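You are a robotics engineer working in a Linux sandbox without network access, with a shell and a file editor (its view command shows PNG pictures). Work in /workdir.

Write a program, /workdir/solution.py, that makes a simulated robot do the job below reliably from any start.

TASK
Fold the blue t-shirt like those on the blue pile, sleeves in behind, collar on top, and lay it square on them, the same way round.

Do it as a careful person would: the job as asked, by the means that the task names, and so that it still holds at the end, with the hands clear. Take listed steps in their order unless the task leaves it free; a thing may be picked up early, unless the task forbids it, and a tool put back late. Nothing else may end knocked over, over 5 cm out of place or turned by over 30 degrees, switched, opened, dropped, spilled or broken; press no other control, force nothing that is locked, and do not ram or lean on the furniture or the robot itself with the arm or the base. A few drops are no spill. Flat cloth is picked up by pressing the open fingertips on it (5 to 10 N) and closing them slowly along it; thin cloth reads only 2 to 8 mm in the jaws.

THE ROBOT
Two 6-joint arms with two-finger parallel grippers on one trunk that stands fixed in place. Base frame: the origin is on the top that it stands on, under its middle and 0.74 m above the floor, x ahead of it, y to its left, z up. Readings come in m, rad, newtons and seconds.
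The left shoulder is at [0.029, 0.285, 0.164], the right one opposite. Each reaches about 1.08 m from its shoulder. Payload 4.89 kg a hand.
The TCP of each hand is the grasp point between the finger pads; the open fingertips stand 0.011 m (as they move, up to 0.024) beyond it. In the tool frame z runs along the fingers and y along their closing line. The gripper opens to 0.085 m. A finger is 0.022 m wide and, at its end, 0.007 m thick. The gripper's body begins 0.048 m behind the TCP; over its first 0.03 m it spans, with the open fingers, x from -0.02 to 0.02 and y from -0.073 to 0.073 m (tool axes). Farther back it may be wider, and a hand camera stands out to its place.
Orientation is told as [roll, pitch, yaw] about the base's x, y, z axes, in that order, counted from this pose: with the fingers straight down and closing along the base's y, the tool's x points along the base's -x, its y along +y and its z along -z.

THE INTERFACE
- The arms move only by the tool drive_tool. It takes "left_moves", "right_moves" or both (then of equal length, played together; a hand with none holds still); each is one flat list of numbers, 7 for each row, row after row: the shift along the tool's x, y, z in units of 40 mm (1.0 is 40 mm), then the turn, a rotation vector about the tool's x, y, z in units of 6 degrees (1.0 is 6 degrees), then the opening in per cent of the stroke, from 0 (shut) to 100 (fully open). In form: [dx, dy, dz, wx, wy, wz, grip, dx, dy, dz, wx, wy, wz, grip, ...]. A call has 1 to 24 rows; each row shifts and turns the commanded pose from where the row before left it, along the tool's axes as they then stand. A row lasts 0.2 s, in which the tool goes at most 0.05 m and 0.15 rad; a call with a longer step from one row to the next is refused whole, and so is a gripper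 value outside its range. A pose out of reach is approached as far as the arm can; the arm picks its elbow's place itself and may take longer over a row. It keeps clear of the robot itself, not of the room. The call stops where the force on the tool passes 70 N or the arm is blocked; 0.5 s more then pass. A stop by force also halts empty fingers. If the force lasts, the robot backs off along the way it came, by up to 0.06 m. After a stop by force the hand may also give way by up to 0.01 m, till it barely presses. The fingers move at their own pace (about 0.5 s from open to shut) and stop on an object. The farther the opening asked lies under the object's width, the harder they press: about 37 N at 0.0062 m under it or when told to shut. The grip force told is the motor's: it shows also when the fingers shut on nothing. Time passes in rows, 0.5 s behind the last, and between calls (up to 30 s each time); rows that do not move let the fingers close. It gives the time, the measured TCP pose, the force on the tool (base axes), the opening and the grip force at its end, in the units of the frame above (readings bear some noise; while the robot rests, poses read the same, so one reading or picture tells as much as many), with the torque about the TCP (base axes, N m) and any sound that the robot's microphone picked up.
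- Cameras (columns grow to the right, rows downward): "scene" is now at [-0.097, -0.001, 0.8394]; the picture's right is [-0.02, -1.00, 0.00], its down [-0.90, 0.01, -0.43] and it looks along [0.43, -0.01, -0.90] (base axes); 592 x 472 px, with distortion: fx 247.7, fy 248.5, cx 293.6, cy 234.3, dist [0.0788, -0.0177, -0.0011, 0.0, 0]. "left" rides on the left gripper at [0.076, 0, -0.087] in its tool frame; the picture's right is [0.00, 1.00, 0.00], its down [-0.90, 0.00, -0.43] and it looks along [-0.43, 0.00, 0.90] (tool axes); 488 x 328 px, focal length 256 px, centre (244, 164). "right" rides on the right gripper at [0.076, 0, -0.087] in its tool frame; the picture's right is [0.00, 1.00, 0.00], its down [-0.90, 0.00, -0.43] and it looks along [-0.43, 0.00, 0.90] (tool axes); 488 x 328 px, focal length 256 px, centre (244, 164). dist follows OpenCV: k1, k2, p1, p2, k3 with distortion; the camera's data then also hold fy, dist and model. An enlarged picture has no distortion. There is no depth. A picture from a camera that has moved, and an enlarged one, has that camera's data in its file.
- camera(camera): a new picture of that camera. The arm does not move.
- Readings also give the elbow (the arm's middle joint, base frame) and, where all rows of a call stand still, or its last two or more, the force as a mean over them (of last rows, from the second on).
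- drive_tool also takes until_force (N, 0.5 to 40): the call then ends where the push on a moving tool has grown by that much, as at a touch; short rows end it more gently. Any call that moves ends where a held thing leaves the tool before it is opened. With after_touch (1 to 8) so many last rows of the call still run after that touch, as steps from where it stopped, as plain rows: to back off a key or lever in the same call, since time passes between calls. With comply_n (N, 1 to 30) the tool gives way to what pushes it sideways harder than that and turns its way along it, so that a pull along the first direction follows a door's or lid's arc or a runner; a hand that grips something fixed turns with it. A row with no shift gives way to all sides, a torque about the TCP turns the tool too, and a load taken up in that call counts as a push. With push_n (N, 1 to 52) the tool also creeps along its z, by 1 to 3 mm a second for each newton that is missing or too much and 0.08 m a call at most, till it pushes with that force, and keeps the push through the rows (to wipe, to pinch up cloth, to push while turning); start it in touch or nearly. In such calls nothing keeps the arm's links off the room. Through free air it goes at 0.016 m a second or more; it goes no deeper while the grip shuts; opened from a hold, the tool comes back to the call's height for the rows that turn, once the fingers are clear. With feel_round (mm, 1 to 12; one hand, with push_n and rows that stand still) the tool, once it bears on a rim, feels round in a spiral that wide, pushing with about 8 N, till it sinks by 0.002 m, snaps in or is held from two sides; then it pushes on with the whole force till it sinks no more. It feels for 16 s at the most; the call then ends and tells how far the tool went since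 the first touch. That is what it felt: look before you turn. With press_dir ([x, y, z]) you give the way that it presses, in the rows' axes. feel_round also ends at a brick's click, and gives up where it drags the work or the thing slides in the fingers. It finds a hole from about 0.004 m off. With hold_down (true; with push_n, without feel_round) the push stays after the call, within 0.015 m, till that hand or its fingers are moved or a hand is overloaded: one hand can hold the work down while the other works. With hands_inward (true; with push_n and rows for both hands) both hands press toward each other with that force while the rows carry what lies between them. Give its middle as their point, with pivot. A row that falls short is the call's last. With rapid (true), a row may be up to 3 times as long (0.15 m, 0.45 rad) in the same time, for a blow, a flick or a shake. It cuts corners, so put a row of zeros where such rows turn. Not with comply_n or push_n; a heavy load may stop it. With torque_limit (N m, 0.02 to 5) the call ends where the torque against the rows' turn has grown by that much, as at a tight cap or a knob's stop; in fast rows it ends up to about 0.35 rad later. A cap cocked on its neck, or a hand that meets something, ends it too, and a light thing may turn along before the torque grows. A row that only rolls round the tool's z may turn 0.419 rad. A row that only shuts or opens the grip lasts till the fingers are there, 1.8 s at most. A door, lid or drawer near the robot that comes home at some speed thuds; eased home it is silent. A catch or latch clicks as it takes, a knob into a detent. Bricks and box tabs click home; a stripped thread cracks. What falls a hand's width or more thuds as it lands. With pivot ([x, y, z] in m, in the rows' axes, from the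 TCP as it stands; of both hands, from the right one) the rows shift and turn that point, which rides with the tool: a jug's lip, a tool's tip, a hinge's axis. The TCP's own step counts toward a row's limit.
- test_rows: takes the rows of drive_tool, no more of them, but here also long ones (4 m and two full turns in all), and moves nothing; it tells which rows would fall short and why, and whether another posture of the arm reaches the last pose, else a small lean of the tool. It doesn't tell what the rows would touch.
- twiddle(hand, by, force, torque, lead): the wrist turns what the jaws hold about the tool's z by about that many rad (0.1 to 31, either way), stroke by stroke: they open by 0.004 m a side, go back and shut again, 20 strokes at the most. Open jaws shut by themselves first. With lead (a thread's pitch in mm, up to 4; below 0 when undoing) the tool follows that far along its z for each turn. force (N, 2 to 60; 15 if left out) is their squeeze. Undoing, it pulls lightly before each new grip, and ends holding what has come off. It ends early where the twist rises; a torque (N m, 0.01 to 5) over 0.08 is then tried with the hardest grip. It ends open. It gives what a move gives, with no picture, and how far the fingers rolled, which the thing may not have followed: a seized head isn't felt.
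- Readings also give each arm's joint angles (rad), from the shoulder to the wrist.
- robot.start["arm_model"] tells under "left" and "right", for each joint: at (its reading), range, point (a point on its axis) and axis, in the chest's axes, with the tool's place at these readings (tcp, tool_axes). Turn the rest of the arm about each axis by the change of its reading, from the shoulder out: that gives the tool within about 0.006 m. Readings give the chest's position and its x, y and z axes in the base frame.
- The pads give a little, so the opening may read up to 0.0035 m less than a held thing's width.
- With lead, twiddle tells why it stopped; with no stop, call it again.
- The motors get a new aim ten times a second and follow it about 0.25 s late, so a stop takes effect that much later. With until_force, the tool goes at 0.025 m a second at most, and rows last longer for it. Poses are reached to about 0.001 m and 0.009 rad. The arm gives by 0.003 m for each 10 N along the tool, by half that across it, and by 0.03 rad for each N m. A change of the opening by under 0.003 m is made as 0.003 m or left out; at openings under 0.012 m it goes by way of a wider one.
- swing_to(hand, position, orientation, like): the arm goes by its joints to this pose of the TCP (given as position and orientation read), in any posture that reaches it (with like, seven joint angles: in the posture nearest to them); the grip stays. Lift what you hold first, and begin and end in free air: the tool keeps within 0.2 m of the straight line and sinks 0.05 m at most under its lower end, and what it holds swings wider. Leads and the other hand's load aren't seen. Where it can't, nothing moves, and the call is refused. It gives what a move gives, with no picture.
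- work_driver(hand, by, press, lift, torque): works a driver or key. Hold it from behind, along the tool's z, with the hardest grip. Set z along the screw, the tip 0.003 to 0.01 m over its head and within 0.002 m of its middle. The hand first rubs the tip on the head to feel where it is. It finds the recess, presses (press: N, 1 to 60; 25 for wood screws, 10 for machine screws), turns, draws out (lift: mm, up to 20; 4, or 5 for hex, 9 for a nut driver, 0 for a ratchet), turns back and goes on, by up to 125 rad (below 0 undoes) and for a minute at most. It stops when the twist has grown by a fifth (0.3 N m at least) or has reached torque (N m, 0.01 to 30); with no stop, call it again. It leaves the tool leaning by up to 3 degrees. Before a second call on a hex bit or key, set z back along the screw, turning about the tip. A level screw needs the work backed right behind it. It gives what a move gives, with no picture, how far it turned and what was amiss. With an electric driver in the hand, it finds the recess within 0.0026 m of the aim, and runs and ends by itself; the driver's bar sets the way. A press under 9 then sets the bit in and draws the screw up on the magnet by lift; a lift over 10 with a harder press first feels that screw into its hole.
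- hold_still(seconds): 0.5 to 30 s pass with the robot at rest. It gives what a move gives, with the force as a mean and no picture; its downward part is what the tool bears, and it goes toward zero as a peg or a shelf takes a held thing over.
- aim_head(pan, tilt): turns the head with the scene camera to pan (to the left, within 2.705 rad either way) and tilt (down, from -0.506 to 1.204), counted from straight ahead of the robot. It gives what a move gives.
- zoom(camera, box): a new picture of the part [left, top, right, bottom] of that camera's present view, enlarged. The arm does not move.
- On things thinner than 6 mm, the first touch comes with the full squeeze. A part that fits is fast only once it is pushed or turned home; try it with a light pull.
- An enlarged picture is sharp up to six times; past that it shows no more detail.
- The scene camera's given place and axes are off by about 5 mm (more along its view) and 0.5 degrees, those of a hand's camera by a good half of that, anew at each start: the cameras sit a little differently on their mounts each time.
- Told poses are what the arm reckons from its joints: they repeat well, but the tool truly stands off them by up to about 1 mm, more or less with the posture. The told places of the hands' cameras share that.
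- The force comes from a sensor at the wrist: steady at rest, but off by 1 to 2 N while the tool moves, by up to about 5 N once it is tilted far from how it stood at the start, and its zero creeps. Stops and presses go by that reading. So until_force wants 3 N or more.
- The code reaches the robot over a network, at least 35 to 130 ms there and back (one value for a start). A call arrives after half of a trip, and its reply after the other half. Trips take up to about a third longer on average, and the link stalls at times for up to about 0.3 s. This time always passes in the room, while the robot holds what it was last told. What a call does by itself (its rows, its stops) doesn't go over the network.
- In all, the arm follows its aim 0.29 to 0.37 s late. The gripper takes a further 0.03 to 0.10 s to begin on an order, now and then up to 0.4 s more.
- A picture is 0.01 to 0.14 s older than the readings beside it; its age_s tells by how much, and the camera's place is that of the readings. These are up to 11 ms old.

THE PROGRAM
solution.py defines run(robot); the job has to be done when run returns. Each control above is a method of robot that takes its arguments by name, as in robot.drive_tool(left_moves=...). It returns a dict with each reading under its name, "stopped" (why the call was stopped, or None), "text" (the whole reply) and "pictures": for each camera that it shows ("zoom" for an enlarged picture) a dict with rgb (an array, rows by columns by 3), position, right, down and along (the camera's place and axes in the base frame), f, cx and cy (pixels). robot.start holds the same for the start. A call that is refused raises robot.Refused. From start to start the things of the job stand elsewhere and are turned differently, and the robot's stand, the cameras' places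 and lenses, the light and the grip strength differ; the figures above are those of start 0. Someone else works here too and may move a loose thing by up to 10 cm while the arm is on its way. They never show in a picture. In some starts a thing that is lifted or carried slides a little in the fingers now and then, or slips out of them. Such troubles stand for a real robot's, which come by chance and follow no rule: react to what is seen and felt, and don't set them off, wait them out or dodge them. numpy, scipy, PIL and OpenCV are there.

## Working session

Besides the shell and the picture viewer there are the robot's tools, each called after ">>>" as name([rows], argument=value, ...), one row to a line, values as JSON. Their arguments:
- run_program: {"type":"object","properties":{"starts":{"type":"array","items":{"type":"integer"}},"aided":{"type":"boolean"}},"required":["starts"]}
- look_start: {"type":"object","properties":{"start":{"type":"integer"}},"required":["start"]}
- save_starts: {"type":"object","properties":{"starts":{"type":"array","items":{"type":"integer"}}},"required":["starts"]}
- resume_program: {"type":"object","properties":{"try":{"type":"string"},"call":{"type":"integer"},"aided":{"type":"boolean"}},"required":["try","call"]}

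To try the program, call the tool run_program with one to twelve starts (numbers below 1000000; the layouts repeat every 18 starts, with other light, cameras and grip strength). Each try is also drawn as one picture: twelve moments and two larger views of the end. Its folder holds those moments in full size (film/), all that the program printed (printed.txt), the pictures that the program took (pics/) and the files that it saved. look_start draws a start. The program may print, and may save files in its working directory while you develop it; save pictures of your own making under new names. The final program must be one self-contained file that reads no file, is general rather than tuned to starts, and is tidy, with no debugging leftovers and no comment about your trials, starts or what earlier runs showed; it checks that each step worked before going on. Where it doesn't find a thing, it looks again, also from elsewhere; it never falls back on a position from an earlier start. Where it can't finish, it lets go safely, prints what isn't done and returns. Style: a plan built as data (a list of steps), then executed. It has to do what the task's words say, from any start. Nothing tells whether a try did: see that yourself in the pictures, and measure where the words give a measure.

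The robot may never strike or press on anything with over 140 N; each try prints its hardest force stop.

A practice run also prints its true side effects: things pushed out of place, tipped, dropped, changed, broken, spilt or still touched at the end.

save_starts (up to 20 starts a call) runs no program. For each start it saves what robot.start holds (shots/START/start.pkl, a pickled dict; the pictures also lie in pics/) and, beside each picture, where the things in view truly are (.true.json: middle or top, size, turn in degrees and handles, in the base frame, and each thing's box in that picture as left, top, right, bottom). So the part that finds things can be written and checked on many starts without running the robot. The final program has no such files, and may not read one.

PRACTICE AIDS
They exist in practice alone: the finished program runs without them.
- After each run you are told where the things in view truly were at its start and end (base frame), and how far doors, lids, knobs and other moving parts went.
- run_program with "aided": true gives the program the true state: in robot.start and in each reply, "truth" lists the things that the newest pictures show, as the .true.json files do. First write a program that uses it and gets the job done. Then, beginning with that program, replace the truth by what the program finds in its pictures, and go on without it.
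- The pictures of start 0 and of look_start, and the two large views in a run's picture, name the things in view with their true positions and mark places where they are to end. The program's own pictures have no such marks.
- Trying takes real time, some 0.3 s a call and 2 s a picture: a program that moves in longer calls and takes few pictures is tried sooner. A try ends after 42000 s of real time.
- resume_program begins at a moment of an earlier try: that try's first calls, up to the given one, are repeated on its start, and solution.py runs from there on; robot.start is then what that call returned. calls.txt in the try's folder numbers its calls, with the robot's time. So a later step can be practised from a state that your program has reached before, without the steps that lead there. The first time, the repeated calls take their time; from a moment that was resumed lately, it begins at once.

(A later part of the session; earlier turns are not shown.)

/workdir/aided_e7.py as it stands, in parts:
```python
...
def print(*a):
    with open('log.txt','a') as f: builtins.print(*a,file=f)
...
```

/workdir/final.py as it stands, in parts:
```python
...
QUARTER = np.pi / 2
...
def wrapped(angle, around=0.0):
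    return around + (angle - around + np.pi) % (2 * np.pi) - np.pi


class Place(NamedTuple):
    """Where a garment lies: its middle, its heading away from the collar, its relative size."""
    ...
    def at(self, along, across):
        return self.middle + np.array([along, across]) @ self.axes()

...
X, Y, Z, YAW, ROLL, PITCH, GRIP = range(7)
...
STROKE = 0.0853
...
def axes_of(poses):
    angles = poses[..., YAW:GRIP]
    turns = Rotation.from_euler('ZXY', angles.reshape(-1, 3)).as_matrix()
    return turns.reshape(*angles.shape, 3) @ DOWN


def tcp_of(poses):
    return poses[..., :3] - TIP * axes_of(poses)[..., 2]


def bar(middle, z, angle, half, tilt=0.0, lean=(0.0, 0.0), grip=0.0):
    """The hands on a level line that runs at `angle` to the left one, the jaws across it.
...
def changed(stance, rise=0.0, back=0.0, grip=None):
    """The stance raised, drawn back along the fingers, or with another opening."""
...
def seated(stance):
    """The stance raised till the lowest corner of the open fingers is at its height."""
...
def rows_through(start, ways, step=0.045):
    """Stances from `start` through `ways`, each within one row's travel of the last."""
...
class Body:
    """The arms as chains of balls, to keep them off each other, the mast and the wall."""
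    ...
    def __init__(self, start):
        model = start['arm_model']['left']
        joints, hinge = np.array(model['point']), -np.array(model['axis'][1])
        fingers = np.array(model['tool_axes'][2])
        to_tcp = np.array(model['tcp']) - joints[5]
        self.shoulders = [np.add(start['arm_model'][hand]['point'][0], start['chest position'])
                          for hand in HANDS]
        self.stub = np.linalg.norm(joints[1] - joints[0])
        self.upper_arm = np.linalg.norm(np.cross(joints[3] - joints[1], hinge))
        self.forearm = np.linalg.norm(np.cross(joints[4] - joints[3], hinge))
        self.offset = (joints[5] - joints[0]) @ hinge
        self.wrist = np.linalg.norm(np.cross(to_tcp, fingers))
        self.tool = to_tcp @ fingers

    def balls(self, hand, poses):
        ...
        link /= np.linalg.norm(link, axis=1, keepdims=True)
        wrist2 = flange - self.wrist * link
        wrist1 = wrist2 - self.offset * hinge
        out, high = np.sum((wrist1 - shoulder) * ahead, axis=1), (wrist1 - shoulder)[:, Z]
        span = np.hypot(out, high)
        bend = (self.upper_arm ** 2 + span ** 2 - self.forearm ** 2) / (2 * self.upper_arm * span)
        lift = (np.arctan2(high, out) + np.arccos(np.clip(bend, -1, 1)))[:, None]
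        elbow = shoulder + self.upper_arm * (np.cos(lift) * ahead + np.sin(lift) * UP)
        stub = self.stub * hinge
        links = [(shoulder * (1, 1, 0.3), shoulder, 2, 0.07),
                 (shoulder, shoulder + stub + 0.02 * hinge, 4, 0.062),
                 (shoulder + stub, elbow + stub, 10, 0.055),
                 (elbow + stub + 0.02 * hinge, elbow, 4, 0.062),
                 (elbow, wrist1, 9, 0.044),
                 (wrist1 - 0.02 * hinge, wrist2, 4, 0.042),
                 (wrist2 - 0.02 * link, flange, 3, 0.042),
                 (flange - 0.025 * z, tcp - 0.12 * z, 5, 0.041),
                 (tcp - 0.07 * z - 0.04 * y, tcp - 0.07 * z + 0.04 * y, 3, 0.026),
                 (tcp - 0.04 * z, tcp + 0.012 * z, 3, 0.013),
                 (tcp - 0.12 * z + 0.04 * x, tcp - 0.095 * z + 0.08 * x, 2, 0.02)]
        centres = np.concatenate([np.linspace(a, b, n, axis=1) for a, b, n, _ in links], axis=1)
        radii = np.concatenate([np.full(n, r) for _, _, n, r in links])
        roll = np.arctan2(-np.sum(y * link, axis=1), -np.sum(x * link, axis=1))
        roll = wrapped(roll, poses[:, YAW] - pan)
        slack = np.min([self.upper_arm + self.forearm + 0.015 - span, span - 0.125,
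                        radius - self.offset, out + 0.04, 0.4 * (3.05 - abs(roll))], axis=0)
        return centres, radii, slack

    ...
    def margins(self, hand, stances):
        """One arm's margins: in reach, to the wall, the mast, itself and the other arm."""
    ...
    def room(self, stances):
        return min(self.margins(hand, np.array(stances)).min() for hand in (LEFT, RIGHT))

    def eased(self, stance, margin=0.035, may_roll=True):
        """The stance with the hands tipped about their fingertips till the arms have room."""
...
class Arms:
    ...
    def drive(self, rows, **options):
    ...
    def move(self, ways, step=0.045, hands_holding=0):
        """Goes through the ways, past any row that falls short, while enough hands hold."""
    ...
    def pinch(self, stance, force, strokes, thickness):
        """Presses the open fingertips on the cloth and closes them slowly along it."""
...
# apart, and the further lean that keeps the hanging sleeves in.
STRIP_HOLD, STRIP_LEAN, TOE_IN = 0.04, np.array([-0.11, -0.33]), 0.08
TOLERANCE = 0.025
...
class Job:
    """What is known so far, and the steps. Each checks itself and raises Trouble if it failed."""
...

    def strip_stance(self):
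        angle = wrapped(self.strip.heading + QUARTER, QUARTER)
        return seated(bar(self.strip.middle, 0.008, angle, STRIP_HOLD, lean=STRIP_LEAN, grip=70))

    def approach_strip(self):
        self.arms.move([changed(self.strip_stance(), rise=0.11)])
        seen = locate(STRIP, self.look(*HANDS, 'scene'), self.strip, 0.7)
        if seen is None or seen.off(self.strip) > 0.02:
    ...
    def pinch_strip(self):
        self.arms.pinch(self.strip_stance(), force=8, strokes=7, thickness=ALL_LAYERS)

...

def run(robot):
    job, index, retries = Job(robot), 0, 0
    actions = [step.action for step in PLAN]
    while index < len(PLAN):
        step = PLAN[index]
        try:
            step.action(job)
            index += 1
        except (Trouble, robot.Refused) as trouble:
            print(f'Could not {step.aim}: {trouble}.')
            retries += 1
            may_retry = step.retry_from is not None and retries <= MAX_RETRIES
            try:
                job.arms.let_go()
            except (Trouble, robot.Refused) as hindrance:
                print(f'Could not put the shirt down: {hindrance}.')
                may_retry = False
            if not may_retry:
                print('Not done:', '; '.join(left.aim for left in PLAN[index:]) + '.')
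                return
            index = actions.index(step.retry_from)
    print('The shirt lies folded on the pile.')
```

View /workdir/my/touch.png

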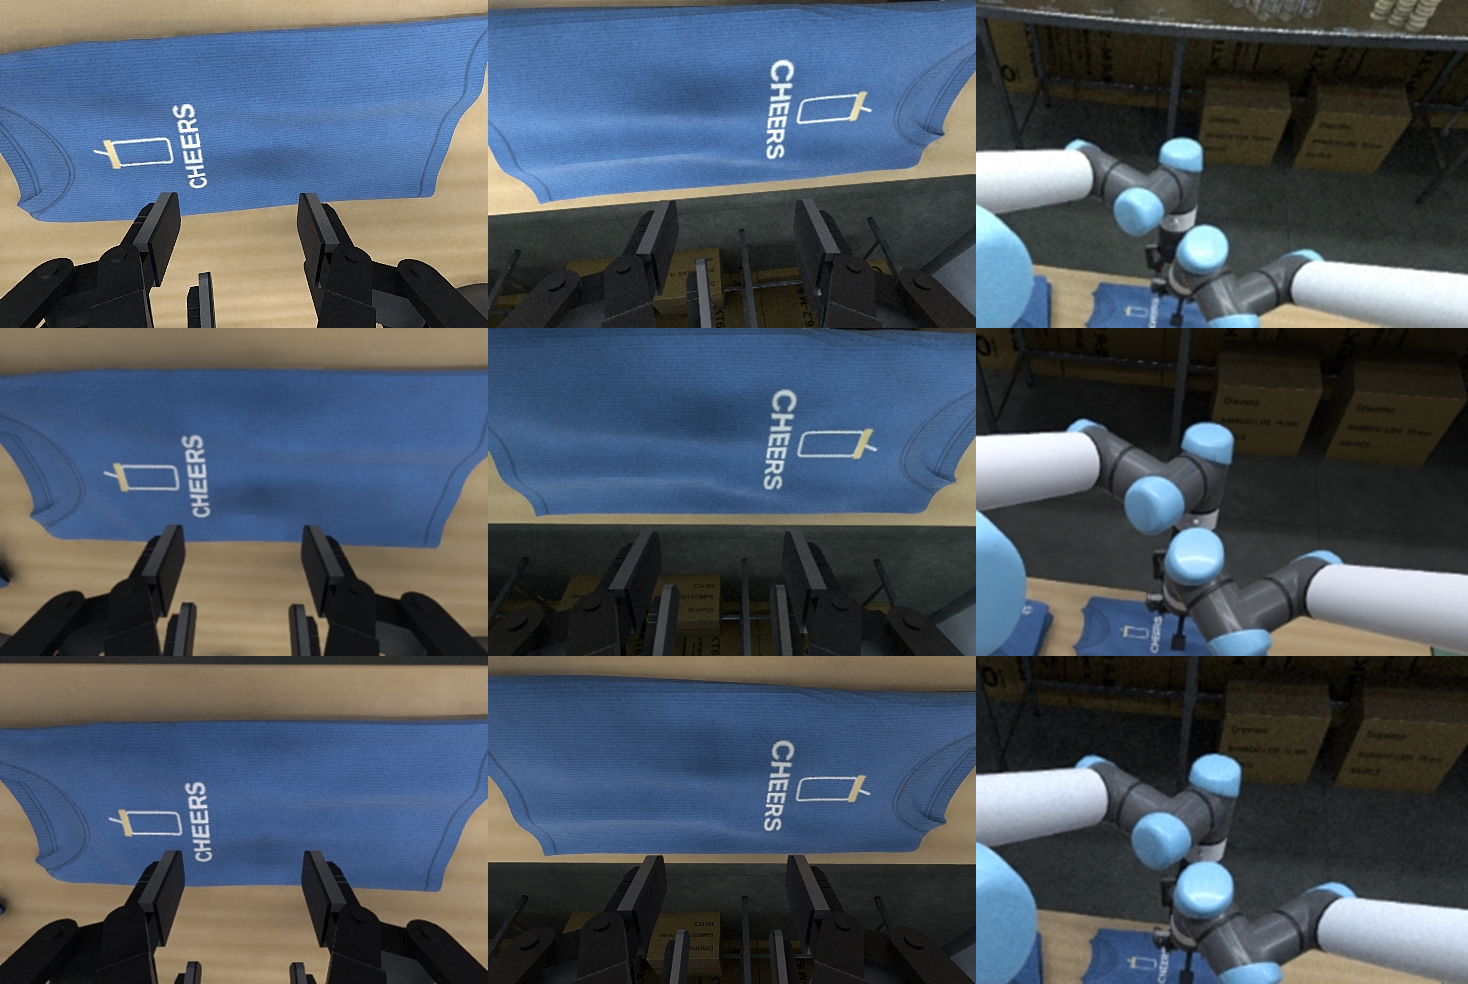

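```bash
cd /workdir && cp final.py final_012.py && python - <<'E'
s=open('final.py').read()
s=s.replace("""        stub = self.stub * hinge
""","""        stub, jaw = self.stub * hinge, poses[:, [GRIP]] / 100 * STROKE / 2 * y
""")
s=s.replace("""                 (tcp - 0.04 * z, tcp + 0.012 * z, 3, 0.013),
""","""                 (tcp - 0.04 * z + 1.3 * jaw, tcp + 0.012 * z + jaw, 3, 0.014),
                 (tcp - 0.04 * z - 1.3 * jaw, tcp + 0.012 * z - jaw, 3, 0.014),
""")
open('final.py','w').write(s)
E
cat > t6.py <<'E'
import pickle,numpy as np,final as S
def hold(t): S.STRIP_HOLD=t; S.STRIP_LEAN=np.array([0,-0.25])-2.5*(0.07-t)*np.array([1.5,1])
d=pickle.load(open('shots/2/start.pkl','rb')); B=S.Body(d)
start=S.bar(np.array((0.47,-0.03)),0.22,S.QUARTER,0.2,grip=100)
for t in (0.026,0.032,0.04):
    hold(t); J=S.Job.__new__(S.Job); J.strip=S.Place(0.448,-0.022,-1.562)
    x=S.changed(J.strip_stance(),rise=0.11)
    print(t,np.round(1000*B.margins(0,np.linspace(start,x,25))[4]).astype(int).tolist())
    for half in (0.07,0.09):
        w=S.bar(J.strip.middle,0.14,S.wrapped(J.strip.heading+S.QUARTER,S.QUARTER),half,lean=S.STRIP_LEAN,grip=70)
        print('  ',half,np.round(1000*B.margins(0,np.r_[np.linspace(start,w,20),np.linspace(w,x,5)])[4]).astype(int).tolist(), B.room(np.r_[np.linspace(start,w,20),np.linspace(w,x,5)]).round(3))
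E
python t6.py
```

```text
0.026 [316, 305, 291, 277, 264, 250, 236, 222, 207, 189, 172, 155, 138, 122, 106, 92, 78, 64, 52, 43, 38, 36, 36, 30, 29]
   0.07 [316, 301, 284, 268, 251, 234, 218, 202, 187, 172, 157, 144, 132, 121, 115, 111, 111, 103, 101, 102, 102, 83, 64, 46, 29] 0.029
   0.09 [316, 301, 284, 268, 252, 236, 221, 206, 192, 180, 168, 158, 150, 145, 142, 137, 131, 129, 130, 136, 136, 108, 81, 54, 29] 0.029
0.032 [316, 304, 291, 277, 263, 249, 235, 221, 207, 190, 173, 156, 139, 124, 109, 95, 83, 71, 60, 52, 47, 46, 45, 38, 30]
   0.07 [316, 301, 284, 267, 250, 233, 217, 200, 185, 170, 156, 143, 131, 121, 114, 110, 104, 96, 92, 93, 93, 77, 61, 45, 30] 0.03
   0.09 [316, 301, 284, 267, 251, 235, 219, 204, 190, 177, 165, 155, 147, 141, 138, 132, 125, 122, 122, 127, 127, 102, 78, 53, 30] 0.03
0.04 [316, 304, 290, 276, 262, 248, 234, 220, 205, 191, 174, 157, 142, 127, 113, 100, 89, 80, 70, 64, 60, 56, 49, 39, 32]
   0.07 [316, 300, 283, 266, 248, 231, 214, 198, 182, 167, 152, 139, 127, 117, 110, 105, 97, 87, 82, 81, 81, 69, 56, 43, 32] 0.032
   0.09 [316, 300, 283, 266, 249, 233, 217, 202, 187, 174, 162, 151, 143, 136, 133, 124, 117, 112, 112, 115, 115, 94, 73, 52, 32] 0.032
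```

```bash
cd /workdir && python - <<'E'
import json,numpy as np,final as S
from scipy.spatial.transform import Rotation as R
def hold(t): S.STRIP_HOLD=t; S.STRIP_LEAN=np.array([0,-0.25])-2.5*(0.07-t)*np.array([1.5,1])
hold(0.026)
for s,st in ((2,(0.4484,-0.0221,-1.562)),(6,(0.4501, -0.0217, -1.5632))):
    J=S.Job.__new__(S.Job); J.strip=S.Place(*st); x=S.changed(J.strip_stance(),rise=0.11)
    for h,n in enumerate(('026_left','027_right')):
        j=json.load(open(f'runs/012_start{s}/pics/{n}.json'))
        if s==2 and h==0: print(j)
        C=np.array([j['right'],j['down'],j['along']]).T
        Ct=np.array([[0,1,0],[-0.9026,0,-0.4305],[-0.4305,0,0.9026]]).T
        A=C@Ct.T; A0=S.axes_of(x[h]); tcp=np.array(j['position'])-A@np.array([0.076,0,-0.087])
        print(s,n,'rot',np.round(R.from_matrix(A@A0.T).as_rotvec(),3),'tcp off',np.round(tcp-S.tcp_of(x[h]),4))
import cv2
im=np.hstack([cv2.resize(cv2.imread(f'runs/012_start{s}/pics/028_scene.png')[90:220,260:390],(780,780),interpolation=cv2.INTER_CUBIC) for s in (2,6)])
cv2.imwrite('my/touch.png',np.clip(im*1.6,0,255).astype('u1'))
E
```

```text
{'position': [0.5655, -0.0118, 0.2174], 'right': [-0.0388, -0.996, 0.0811], 'down': [-0.8261, 0.0776, 0.558], 'along': [-0.5621, -0.0454, -0.8258], 'f': 256.2, 'cx': 244.0, 'cy': 164.0, 'age_s': 0.086}
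2 026_left rot [-0.081 -0.015 -0.047] tcp off [-0.0011  0.0074 -0.0006]
2 027_right rot [ 0.087  0.008 -0.032] tcp off [ 0.0033 -0.0065 -0.0013]
6 026_left rot [0.003 0.    0.002] tcp off [ 0.0006  0.0009 -0.0021]
6 027_right rot [-0.005 -0.002 -0.006] tcp off [ 0.0006 -0.0002 -0.001 ]
```

View /workdir/my/touch.png

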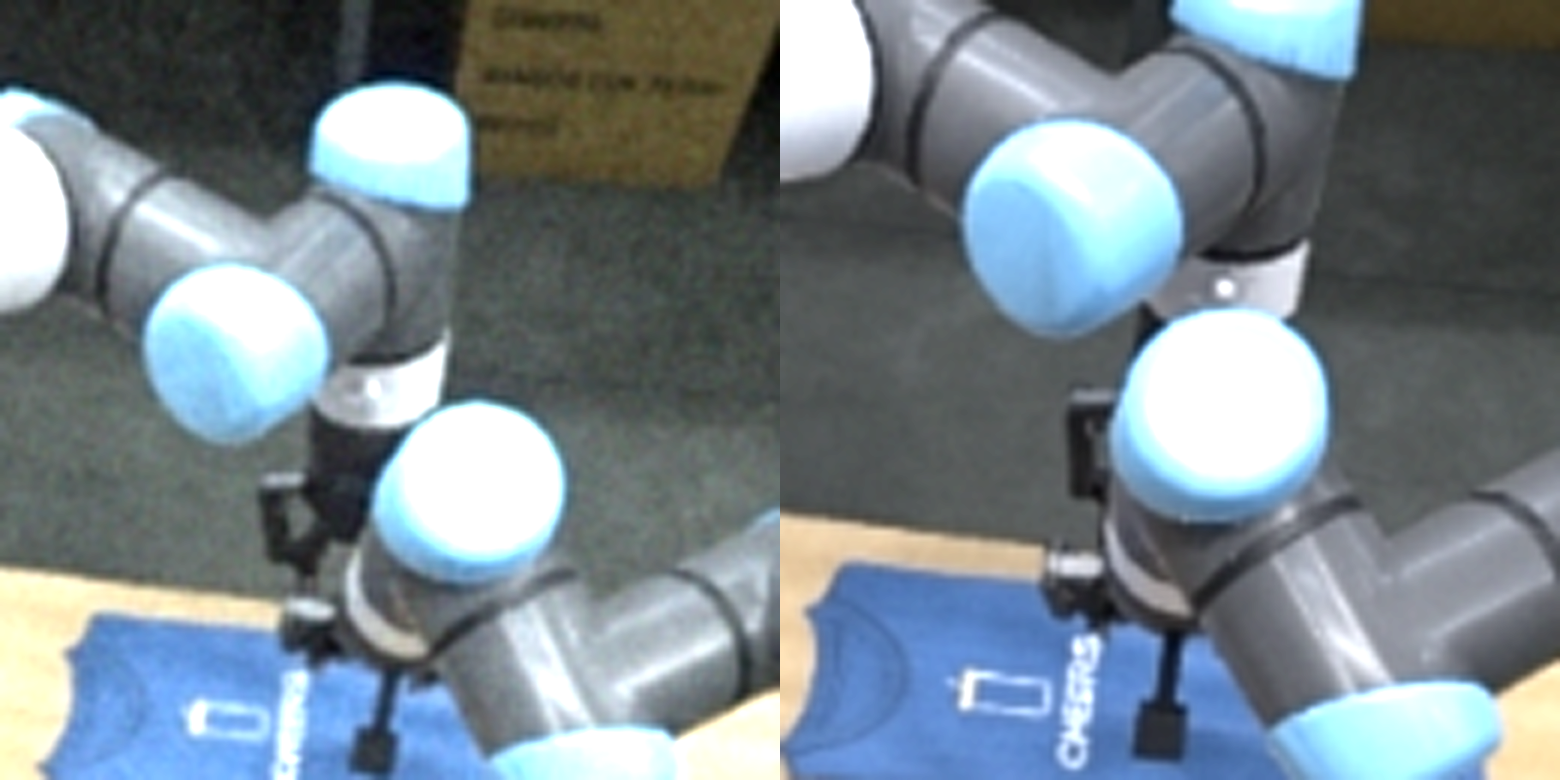

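```bash
cd /workdir && python - <<'E'
import cv2,numpy as np
im=cv2.imread('runs/012_start2/film/11_68s.png'); print(im.shape)
a=cv2.imread('runs/012_start2/film/05_31s.png'); b=cv2.imread('runs/012_start2/film/01_5s.png');c=cv2.imread('runs/012_start2/film/04_25s.png')
f=lambda x,y0,y1,x0,x1:cv2.resize(x[y0:y1,x0:x1],None,fx=1400/(x1-x0),fy=1400/(x1-x0),interpolation=cv2.INTER_CUBIC)
h,w=im.shape[:2]
o=np.vstack([f(im,0,int(h*.3),int(w*.05),int(w*.75)),f(c,0,int(h*.35),int(w*.3),int(w*.85))])
cv2.imwrite('my/touch.png',np.uint8(255*(o/255.)**0.55))
E
```

```text
(400, 640, 3)
```

View /workdir/my/touch.png

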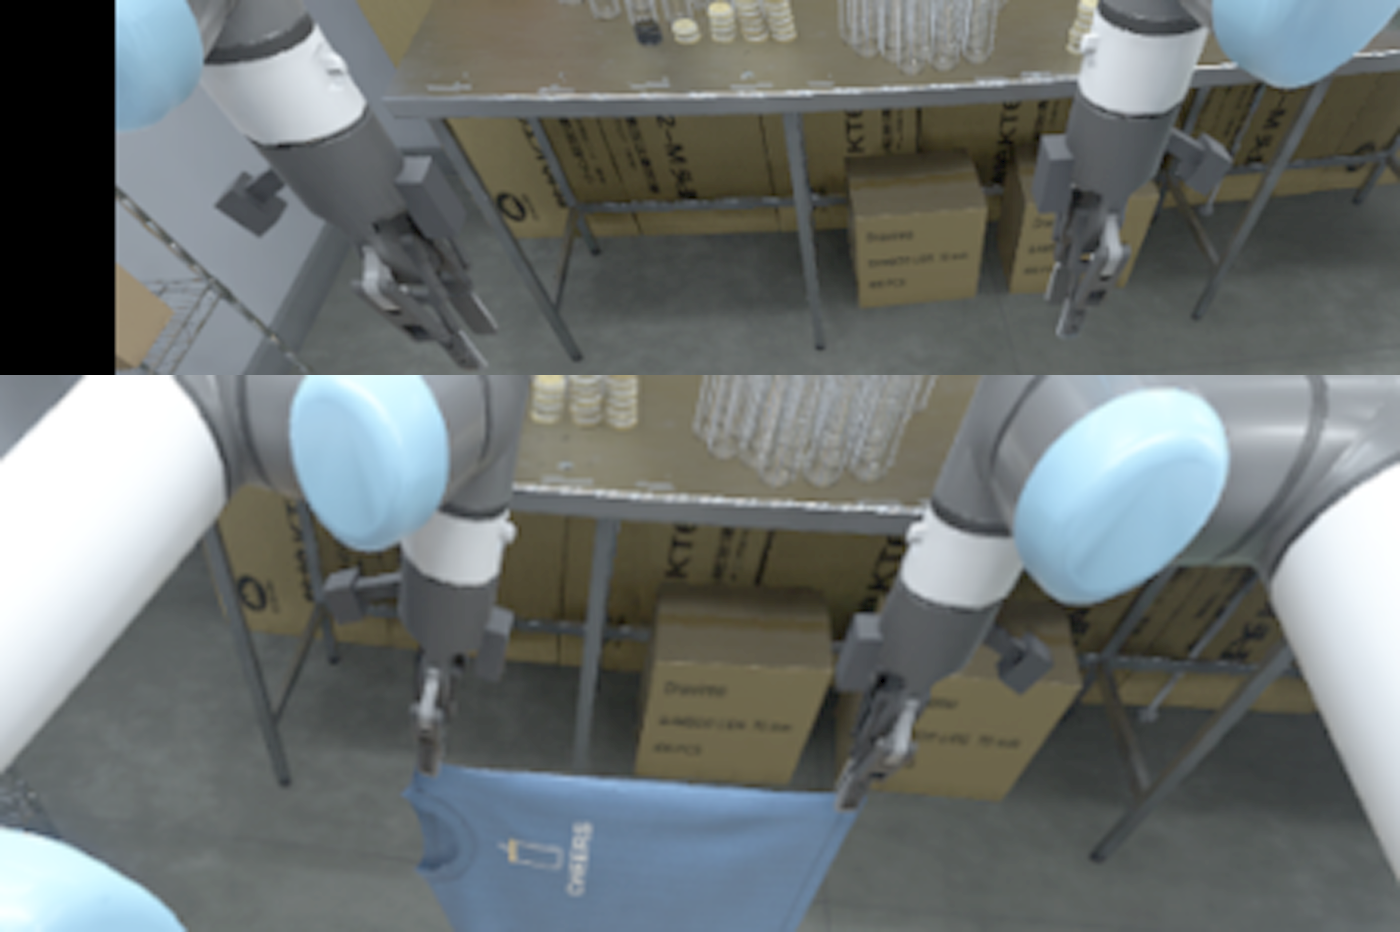

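```bash
cd /workdir && python - <<'E'
import cv2,numpy as np,glob
ims=[]
for s in range(12):
    p=sorted(glob.glob(f'runs/012_start{s}/pics/*_scene.png'))[3]
    im=cv2.imread(p)[0:190,140:460]
    im=cv2.resize(im,None,fx=2,fy=2,interpolation=cv2.INTER_CUBIC); im=np.uint8(255*(im/255.)**0.55); cv2.putText(im,str(s),(5,25),0,0.8,(0,255,255),2); ims.append(im)
cv2.imwrite('my/touch.png',np.vstack([np.hstack(ims[i:i+3]) for i in range(0,12,3)]))
E
```

```text
(no output)
```

View /workdir/my/touch.png

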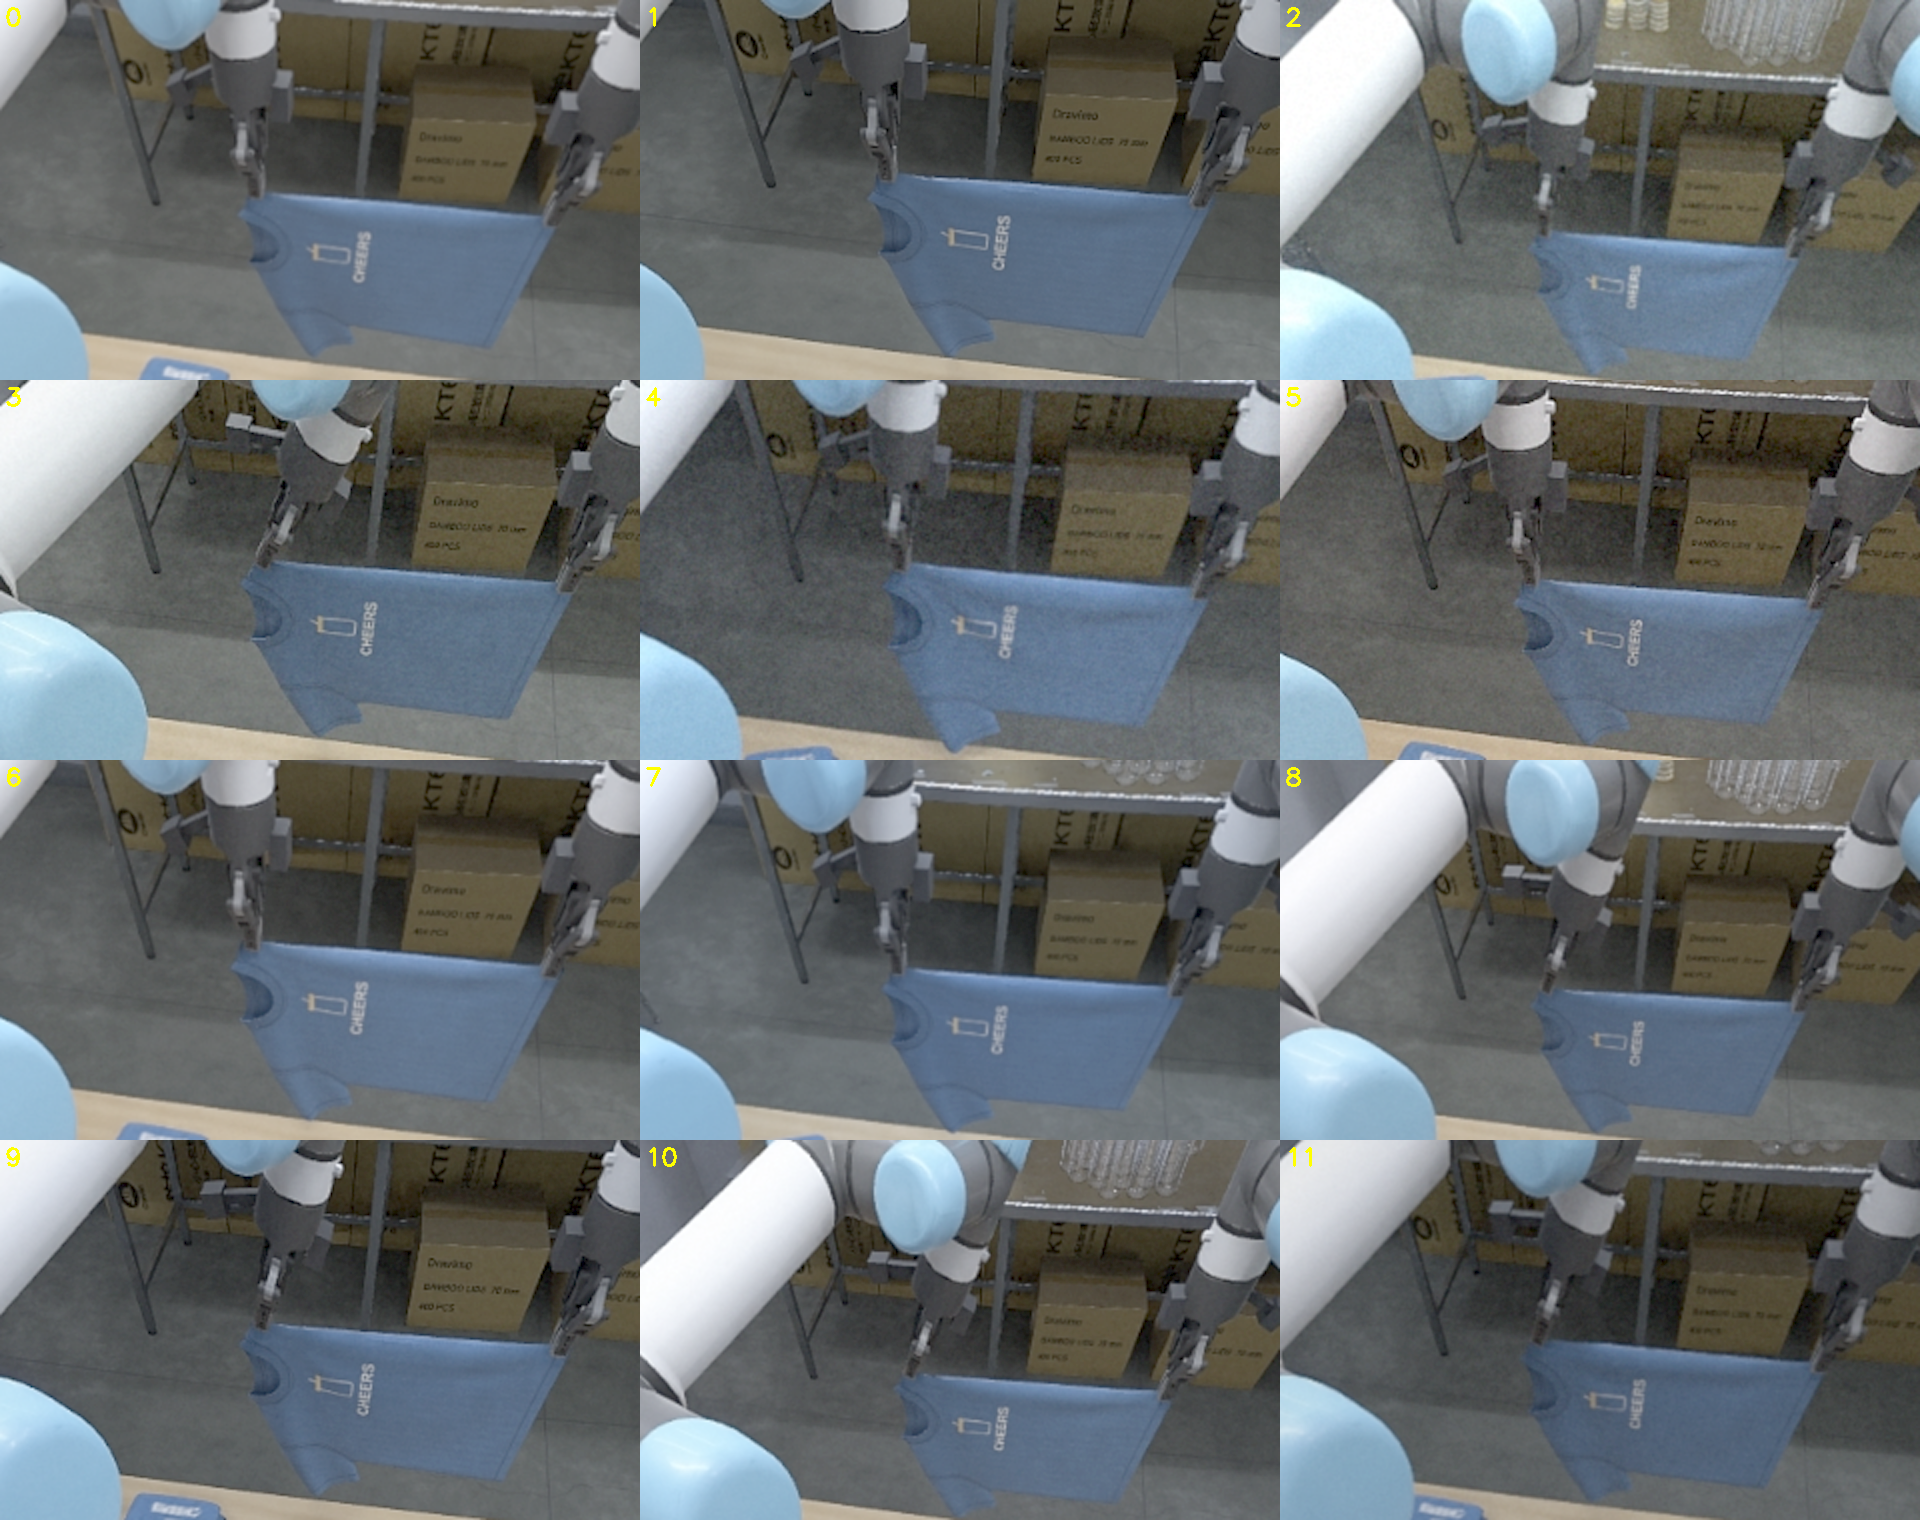

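```bash
cd /workdir && python - <<'E'
s=open('final.py').read()
s=s.replace("""                 (tcp - 0.12 * z + 0.04 * x, tcp - 0.095 * z + 0.08 * x, 2, 0.02)]
""","""                 (tcp - 0.12 * z - 0.04 * x, tcp - 0.085 * z - 0.04 * x, 2, 0.013),
                 (tcp - 0.12 * z + 0.04 * x, tcp - 0.095 * z + 0.08 * x, 2, 0.02)]
""")
s=s.replace("""    def strip_stance(self):
        angle = wrapped(self.strip.heading + QUARTER, QUARTER)
        return seated(bar(self.strip.middle, 0.008, angle, STRIP_HOLD, lean=STRIP_LEAN, grip=70))

    def approach_strip(self):
        self.arms.move([changed(self.strip_stance(), rise=0.11)])
""","""    def strip_stance(self, half):
        angle = wrapped(self.strip.heading + QUARTER, QUARTER)
        return seated(bar(self.strip.middle, 0.008, angle, half, lean=STRIP_LEAN, grip=70))

    def approach_strip(self):
        \"\"\"Turns the hands to face each other while they are well apart, then closes in.\"\"\"
        self.arms.move([changed(self.strip_stance(half), rise=0.11) for half in (0.08, STRIP_HOLD)])
""")
s=s.replace("self.arms.pinch(self.strip_stance(), force=8","self.arms.pinch(self.strip_stance(STRIP_HOLD), force=8")
s=s.replace("np.array([-0.11, -0.33]), 0.08","np.array([-0.11, -0.33]), 0.13")
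open('final.py','w').write(s)
E
python t3.py; head -c 1500 r4.py; cat runs/012_start8/calls.txt | tail -12; python - <<'E'
import json
print(json.dumps(json.load(open('/workdir/shots/8/pics/000_scene.true.json'))['things'])[:3000])
E
```

```text
    survey|measur|approa|pinch_|lift_s|lay_st|find_s|approa|pinch_|carry_|drape |inspec
  0 160Rwa|159Lwa| 46Lwa| 31Lma| 39Lma| 36Rwa|160Rwa| 24Lar| 24Lar| 32Lar| 31Lar|cloth 112| 93Rre 45s cpu0.3
  1 160Rwa| 93Lwa| 29Lwa| 27Lwa| 27Lwa| 38Rwa|160Rwa| 24Lar| 24Lar| 32Lar| 39Rre|cloth   5| 76Rre 46s cpu0.5
  2 160Rwa|154Lwa| 65Lwa| 28Lma| 40Lma| 38Rwa|160Rwa| 24Lar| 24Lar| 32Lar| 28Rre|cloth  99| 83Rre 46s cpu0.3
  3 160Rwa| 87Lwa| 35Lar| 37Lma| 52Lma| 38Rwa|160Rwa| 24Lar| 24Lar| 32Lar| 31Lar|cloth  -7| 87Lwa 46s cpu0.3
  4 160Rwa|148Lwa| 42Lwa| 31Lma| 39Lma| 38Rwa|160Rwa| 24Lar| 24Lar| 32Lar| 28Rre|cloth  84| 83Rre 46s cpu0.3
  5 160Rwa|155Lwa| 18Lwa| 46Lwa| 32Lwa| 38Rwa|160Rwa| 24Lar| 24Lar| 32Lar| 31Lar|cloth  94| 78Rre 45s cpu0.3
  6 159Rwa|148Lwa| 17Lwa| 46Lwa| 32Lwa| 38Rwa|159Rwa| 24Lar| 24Lar| 32Lar| 31Lar|cloth  76| 89Rre 46s cpu0.3
  7 160Rwa|144Lwa| 20Lwa| 31Lma| 36Lma| 38Rwa|160Rwa| 24Lar| 24Lar| 32Lar| 28Rre|cloth  72| 82Rre 46s cpu0.3
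  8 160Rwa|131Lwa| 48Lar| 27Lma| 42Lma| 38Rwa|160Rwa| 24Lar| 24Lar| 32Lar| 31Lar|cloth  42| 65Rre 46s cpu0.3
  9 160Rwa|159Lwa| 69Lwa| 30Lma| 39Lma| 38Rwa|160Rwa| 24Lar| 24Lar| 32Lar| 31Lar|cloth 113| 71Rre 45s cpu0.3
 10 160Rwa| 77Lwa| 16Lwa| 26Lma| 33Lma| 38Rwa|160Rwa| 24Lar| 24Lar| 32Lar| 31Lar|cloth  -2| 79Lwa 46s cpu0.3
 11 160Rwa|158Lwa| 54Lar| 31Lma| 42Lma| 38Rwa|160Rwa| 24Lar| 24Lar| 32Lar| 31Lar|cloth 103| 74Rre 46s cpu0.3
 12 160Rwa|139Lwa| 23Lwa| 46Lwa| 32Lwa| 38Rwa|160Rwa| 24Lar| 24Lar| 32Lar| 31Lar|cloth  55|108Lar 45s cpu0.3
 13 160Rwa|136Lwa| 18Lwa| 46Lwa| 32Lwa| 38Rwa|160Rwa| 24Lar| 24Lar| 32Lar| 30Rre|cloth  51| 73Rre 46s cpu0.4
 14 160Rwa|159Lwa| 61Lar| 28Lma| 42Lma| 38Rwa|160Rwa| 24Lar| 24Lar| 32Lar| 31Lar|cloth 110| 94Rre 46s cpu0.3
 15 160Rwa|133Lwa| 58Lar| 35Lma| 44Lma| 38Rwa|160Rwa| 24Lar| 24Lar| 32Lar| 23Rre|cloth  46| 67Rre 46s cpu0.4
 16 160Rwa|104Lwa| 19Lwa| 36Lma| 42Lma| 38Rwa|160Rwa| 24Lar| 24Lar| 32Lar| 31Lar|cloth  20|104Lwa 46s cpu0.3
 17 160Rwa|132Lwa| 66Lwa| 32Lma| 44Lma| 38Rwa|160Rwa| 24Lar| 24Lar| 32Lar| 31Rre|cloth  48| 68Rre 46s cpu0.3
900 160Rwa|159Lwa| 46Lwa| 31Lma| 39Lma| 36Rwa|160Rwa| 24Lar| 24Lar| 32Lar| 31Lar|cloth 112| 93Rre 45s cpu0.3
901 160Rwa| 93Lwa| 30Lwa| 28Lwa| 27Lwa| 38Rwa|160Rwa| 24Lar| 24Lar| 32Lar| 40Rre|cloth   5| 76Rre 46s cpu0.4
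902 160Rwa|154Lwa| 65Lwa| 28Lma| 40Lma| 38Rwa|160Rwa| 24Lar| 24Lar| 32Lar| 28Rre|cloth  99| 83Rre 46s cpu0.3
903 160Rwa| 87Lwa| 35Lar| 37Lma| 52Lma| 38Rwa|160Rwa| 24Lar| 24Lar| 32Lar| 31Lar|cloth  -7| 87Lwa 46s cpu0.3
904 159Rwa|148Lwa| 42Lwa| 31Lma| 39Lma| 38Rwa|159Rwa| 24Lar| 24Lar| 32Lar| 28Rre|cloth  84| 83Rre 46s cpu0.3
905 160Rwa|155Lwa| 18Lwa| 46Lwa| 32Lwa| 38Rwa|160Rwa| 24Lar| 24Lar| 32Lar| 31Lar|cloth  94| 78Rre 45s cpu0.2
906 160Rwa|148Lwa| 17Lwa| 46Lwa| 32Lwa| 38Rwa|160Rwa| 24Lar| 24Lar| 32Lar| 31Lar|cloth  76| 88Rre 46s cpu0.2
907 160Rwa|144Lwa| 20Lwa| 31Lma| 36Lma| 38Rwa|160Rwa| 24Lar| 24Lar| 32Lar| 28Rre|cloth  71| 82Rre 46s cpu0.3
908 160Rwa|131Lwa| 48Lar| 27Lma| 42Lma| 38Rwa|160Rwa| 24Lar| 24Lar| 32Lar| 31Lar|cloth  42| 65Rre 46s cpu0.3
909 160Rwa|159Lwa| 70Lwa| 30Lma| 39Lma| 38Rwa|160Rwa| 24Lar| 24Lar| 32Lar| 31Lar|cloth 112| 71Rre 45s cpu0.3
910 160Rwa| 77Lwa| 16Lwa| 26Lma| 33Lma| 38Rwa|160Rwa| 24Lar| 24Lar| 32Lar| 31Lar|cloth  -2| 79Lwa 46s cpu0.3
911 160Rwa|157Lwa| 54Lar| 31Lma| 42Lma| 38Rwa|160Rwa| 24Lar| 24Lar| 32Lar| 31Lar|cloth 103| 74Rre 46s cpu0.3
912 160Rwa|139Lwa| 23Lwa| 46Lwa| 32Lwa| 38Rwa|160Rwa| 24Lar| 24Lar| 32Lar| 31Lar|cloth  55|108Lar 45s cpu0.3
913 160Rwa|136Lwa| 18Lwa| 46Lwa| 32Lwa| 38Rwa|160Rwa| 24Lar| 24Lar| 32Lar| 30Rre|cloth  51| 73Rre 46s cpu0.3
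914 159Rwa|159Lwa| 61Lar| 28Lma| 42Lma| 38Rwa|159Rwa| 24Lar| 24Lar| 32Lar| 31Lar|cloth 110| 94Rre 46s cpu0.2
915 160Rwa|133Lwa| 58Lar| 35Lma| 44Lma| 38Rwa|160Rwa| 24Lar| 24Lar| 32Lar| 22Rre|cloth  46| 67Rre 46s cpu0.3
916 160Rwa|105Lwa| 19Lwa| 36Lma| 42Lma| 38Rwa|160Rwa| 24Lar| 24Lar| 32Lar| 31Lar|cloth  20|105Lwa 46s cpu0.2
917 160Rwa|132Lwa| 66Lwa| 32Lma| 44Lma| 38Rwa|160Rwa| 24Lar| 24Lar| 32Lar| 31Rre|cloth  48| 68Rre 46s cpu0.3
918 160Rwa|159Lwa| 47Lwa| 31Lma| 39Lma| 36Rwa|160Rwa| 24Lar| 24Lar| 32Lar| 31Lar|cloth 112| 93Rre 45s cpu0.2
919 160Rwa| 93Lwa| 29Lwa| 27Lwa| 27Lwa| 38Rwa|160Rwa| 24Lar| 24Lar| 32Lar| 39Rre|cloth   5| 76Rre 46s cpu0.4
import pickle,json,numpy as np,itertools
exec(open('lib1.py').read())
S=pickle.load(open(f'shots/0/start.pkl','rb')); E=Body(S)
def short(w): 
    s=E.why([w]).split(); return '%4d %s%s'%(1000*float(s[0]),s[1],s[2][:2])
for m,ycs in((1,(-0.02,)),(-1,(-0.08,-0.12))):
  for yc,xc,d in itertools.product(ycs,(0.36,0.39,0.42),(-20,-10,0,10,20)):
    a=-m*Q+np.radians(d); ex,n=unit(a),unit(a+m*Q); o=np.array([xc,yc])-0.215*ex
    P=lambda s,u,z=0:np.r_[o+s*ex+u*n,z]
    xm=max(P(0,0.1)[0],P(0.43,0.1)[0],P(0.52,0.1)[0])
    if xm>0.56: continue
    def L(u,z,t): return pair(*[P(.022,u,z),P(.418,u,z)][::m],a+np.pi*(m>0),t)
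    def Cc(s,z,t,l=(0,-0.25)): return pair(P(s,0.072*m,z),P(s,-0.072*m,z),a+Q,t,l[::m],0,(0,0) if m>0 else (-2,-2))
    W={'top':L(.125,.376,0),'rev':L(-.125,.186,0),'end':L(.09,.016,.5),'pin':Cc(.22,0,0),'up':Cc(.22,.17,0),'fw':Cc(.42,.16,0),'e0':Cc(.5,.02,0),'e3':Cc(.5,.02,.3),'e5':Cc(.5,.02,.5),'D':Cc(.28,0,-.2,(-.2,-.3))}
    print(m,yc,xc,'%3d'%d,'%.2f'%xm,*['%s%s|'%(k,short(w)) for k,w in W.items()])
26 51.2 s drive_tool
27 53.1 s drive_tool
28 55.5 s drive_tool
29 55.6 s camera
30 58.3 s drive_tool
31 61.5 s drive_tool
32 63.6 s drive_tool
33 67.4 s drive_tool
34 67.5 s camera
35 70.6 s drive_tool
36 70.7 s zoom
37 70.8 s camera
[{"name": "blue t-shirt", "centre": [0.287, -0.079, 0.002], "corners": [[0.53, -0.229, 0.002], [0.506, 0.103, 0.002], [0.155, 0.164, 0.003], [0.191, -0.339, 0.003]], "top_z": 0.009, "own_corners": [[0.53, -0.229, 0.002], [0.506, 0.103, 0.002], [0.155, 0.164, 0.003], [0.191, -0.339, 0.003]], "lies_open": 1.0, "neck": [0.085, -0.094, 0.002], "box": [243, 215, 371, 320]}, {"name": "folded blue t-shirt", "centre": [0.347, 0.382, 0.031], "size": [0.189, 0.229, 0.021], "yaw": 93.0, "tilt": 0, "foot_top_z": [0.021, 0.042], "box": [168, 234, 214, 283]}, {"name": "folded blue t-shirt", "centre": [0.335, 0.376, 0.01], "size": [0.189, 0.229, 0.021], "yaw": 91.0, "tilt": 0, "foot_top_z": [-0.002, 0.022], "box": [185, 238, 217, 286]}]
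```

```bash
cd /workdir && python - <<'E'
import pickle
d=pickle.load(open('shots/8/start.pkl','rb'))
open('pat.py','w').write('_MODEL='+repr({k:d[k] for k in ('arm_model','chest position')})+'''
def run(robot):
    robot.start={**_MODEL,**robot.start}
    job=Job(robot); A=job.arms; p=Place(0.347,0.382,np.radians(3))
    side=np.array([*p.at(0,-0.29),0.10,p.heading+QUARTER,0,-0.7,100])
    high=np.array([*p.at(0.03,0),0.45,p.heading,0,0.445,100])
    def shots():
        A.move([job.body.eased(np.array([high,side]),0.02)])
        r=robot.zoom(camera='left',box=[124,64,364,264]); robot.zoom(camera='right',box=[144,130,344,280])
        print([(t['top_z'],t['centre']) for t in r['truth'] if t['name']=='blue t-shirt'])
    shots()
    away=np.array([0.47,-0.15,0.22,QUARTER,0,0,100])
    for al,ac in ((0.075,0.0),(0.02,0.0),(-0.04,0.0)):
        for ac in (-0.02,0.02):
            L=np.array([*p.at(al,ac),0.11,p.heading,0,0,100]); D=L.copy(); D[2]=0.05
            A.move([job.body.eased(np.array([L,away]))]); st=A.stance.copy(); st[0,2]=0.036
            A.drive(rows_through(A.stance,[st],0.02)); r=robot.hold_still(seconds=1); print(r['left_ft_force'])
            A.move([job.body.eased(np.array([L,away]))])
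    shots()
''')
E
cat final.py pat.py > solution.py
```

```text
(no output)
```

>>> resume_program(try="012_start8", call=35, aided=true)

```text
start 8: the program ran to its end; ended at 108 s after 30 calls; force stops 0; side effects: none; picture: runs/013_start8/film.png
truly, at the start (base frame, m): blue t-shirt middle [0.287, -0.079, 0.002], its own corners (two of the hem, then the upper outer ends) [[0.53, -0.229, 0.002], [0.506, 0.103, 0.002], [0.155, 0.164, 0.003], [0.191, -0.339, 0.003]], the middle of its top edge [0.085, -0.094, 0.002], 100% lying open; folded blue t-shirt middle [0.347, 0.382, 0.031], turned 93.0 degrees; folded blue t-shirt middle [0.335, 0.376, 0.01], turned 91.0 degrees
truly, at the end (base frame, m): blue t-shirt middle [0.358, 0.382, 0.054], its own corners (two of the hem, then the upper outer ends) [[0.268, 0.359, 0.046], [0.26, 0.421, 0.049], [0.327, 0.328, 0.062], [0.324, 0.38, 0.046]], the middle of its top edge [0.249, 0.37, 0.043], 27% lying open; folded blue t-shirt middle [0.347, 0.382, 0.031], turned 93.0 degrees; folded blue t-shirt middle [0.335, 0.376, 0.01], turned 91.0 degrees
[(0.081, [0.357, 0.383, 0.058])]
[-0.4, 0.2, 3.2]
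[-0.8, -0.7, 5.0]
[-1.3, 0.0, 3.6]
[-1.4, -1.1, 7.8]
[-1.4, -6.4, 17.5]
[-3.3, 5.2, 17.7]
[(0.074, [0.358, 0.382, 0.054])]
```

```bash
cd /workdir && python - <<'E'
import cv2,glob,numpy as np
f=sorted(glob.glob('runs/013_start8/pics/*zoom.png')); print(f)
ims=[cv2.imread(x) for x in f]
r=lambda im,h:cv2.resize(im,None,fx=h/im.shape[0],fy=h/im.shape[0],interpolation=cv2.INTER_CUBIC)
cv2.imwrite('my/touch.png',np.vstack([np.hstack([r(ims[i],600),r(ims[i+1][::-1,::-1],600)]) for i in (0,2)]))
E
```

```text
['runs/013_start8/pics/048_zoom.png', 'runs/013_start8/pics/049_zoom.png', 'runs/013_start8/pics/081_zoom.png', 'runs/013_start8/pics/082_zoom.png']
```

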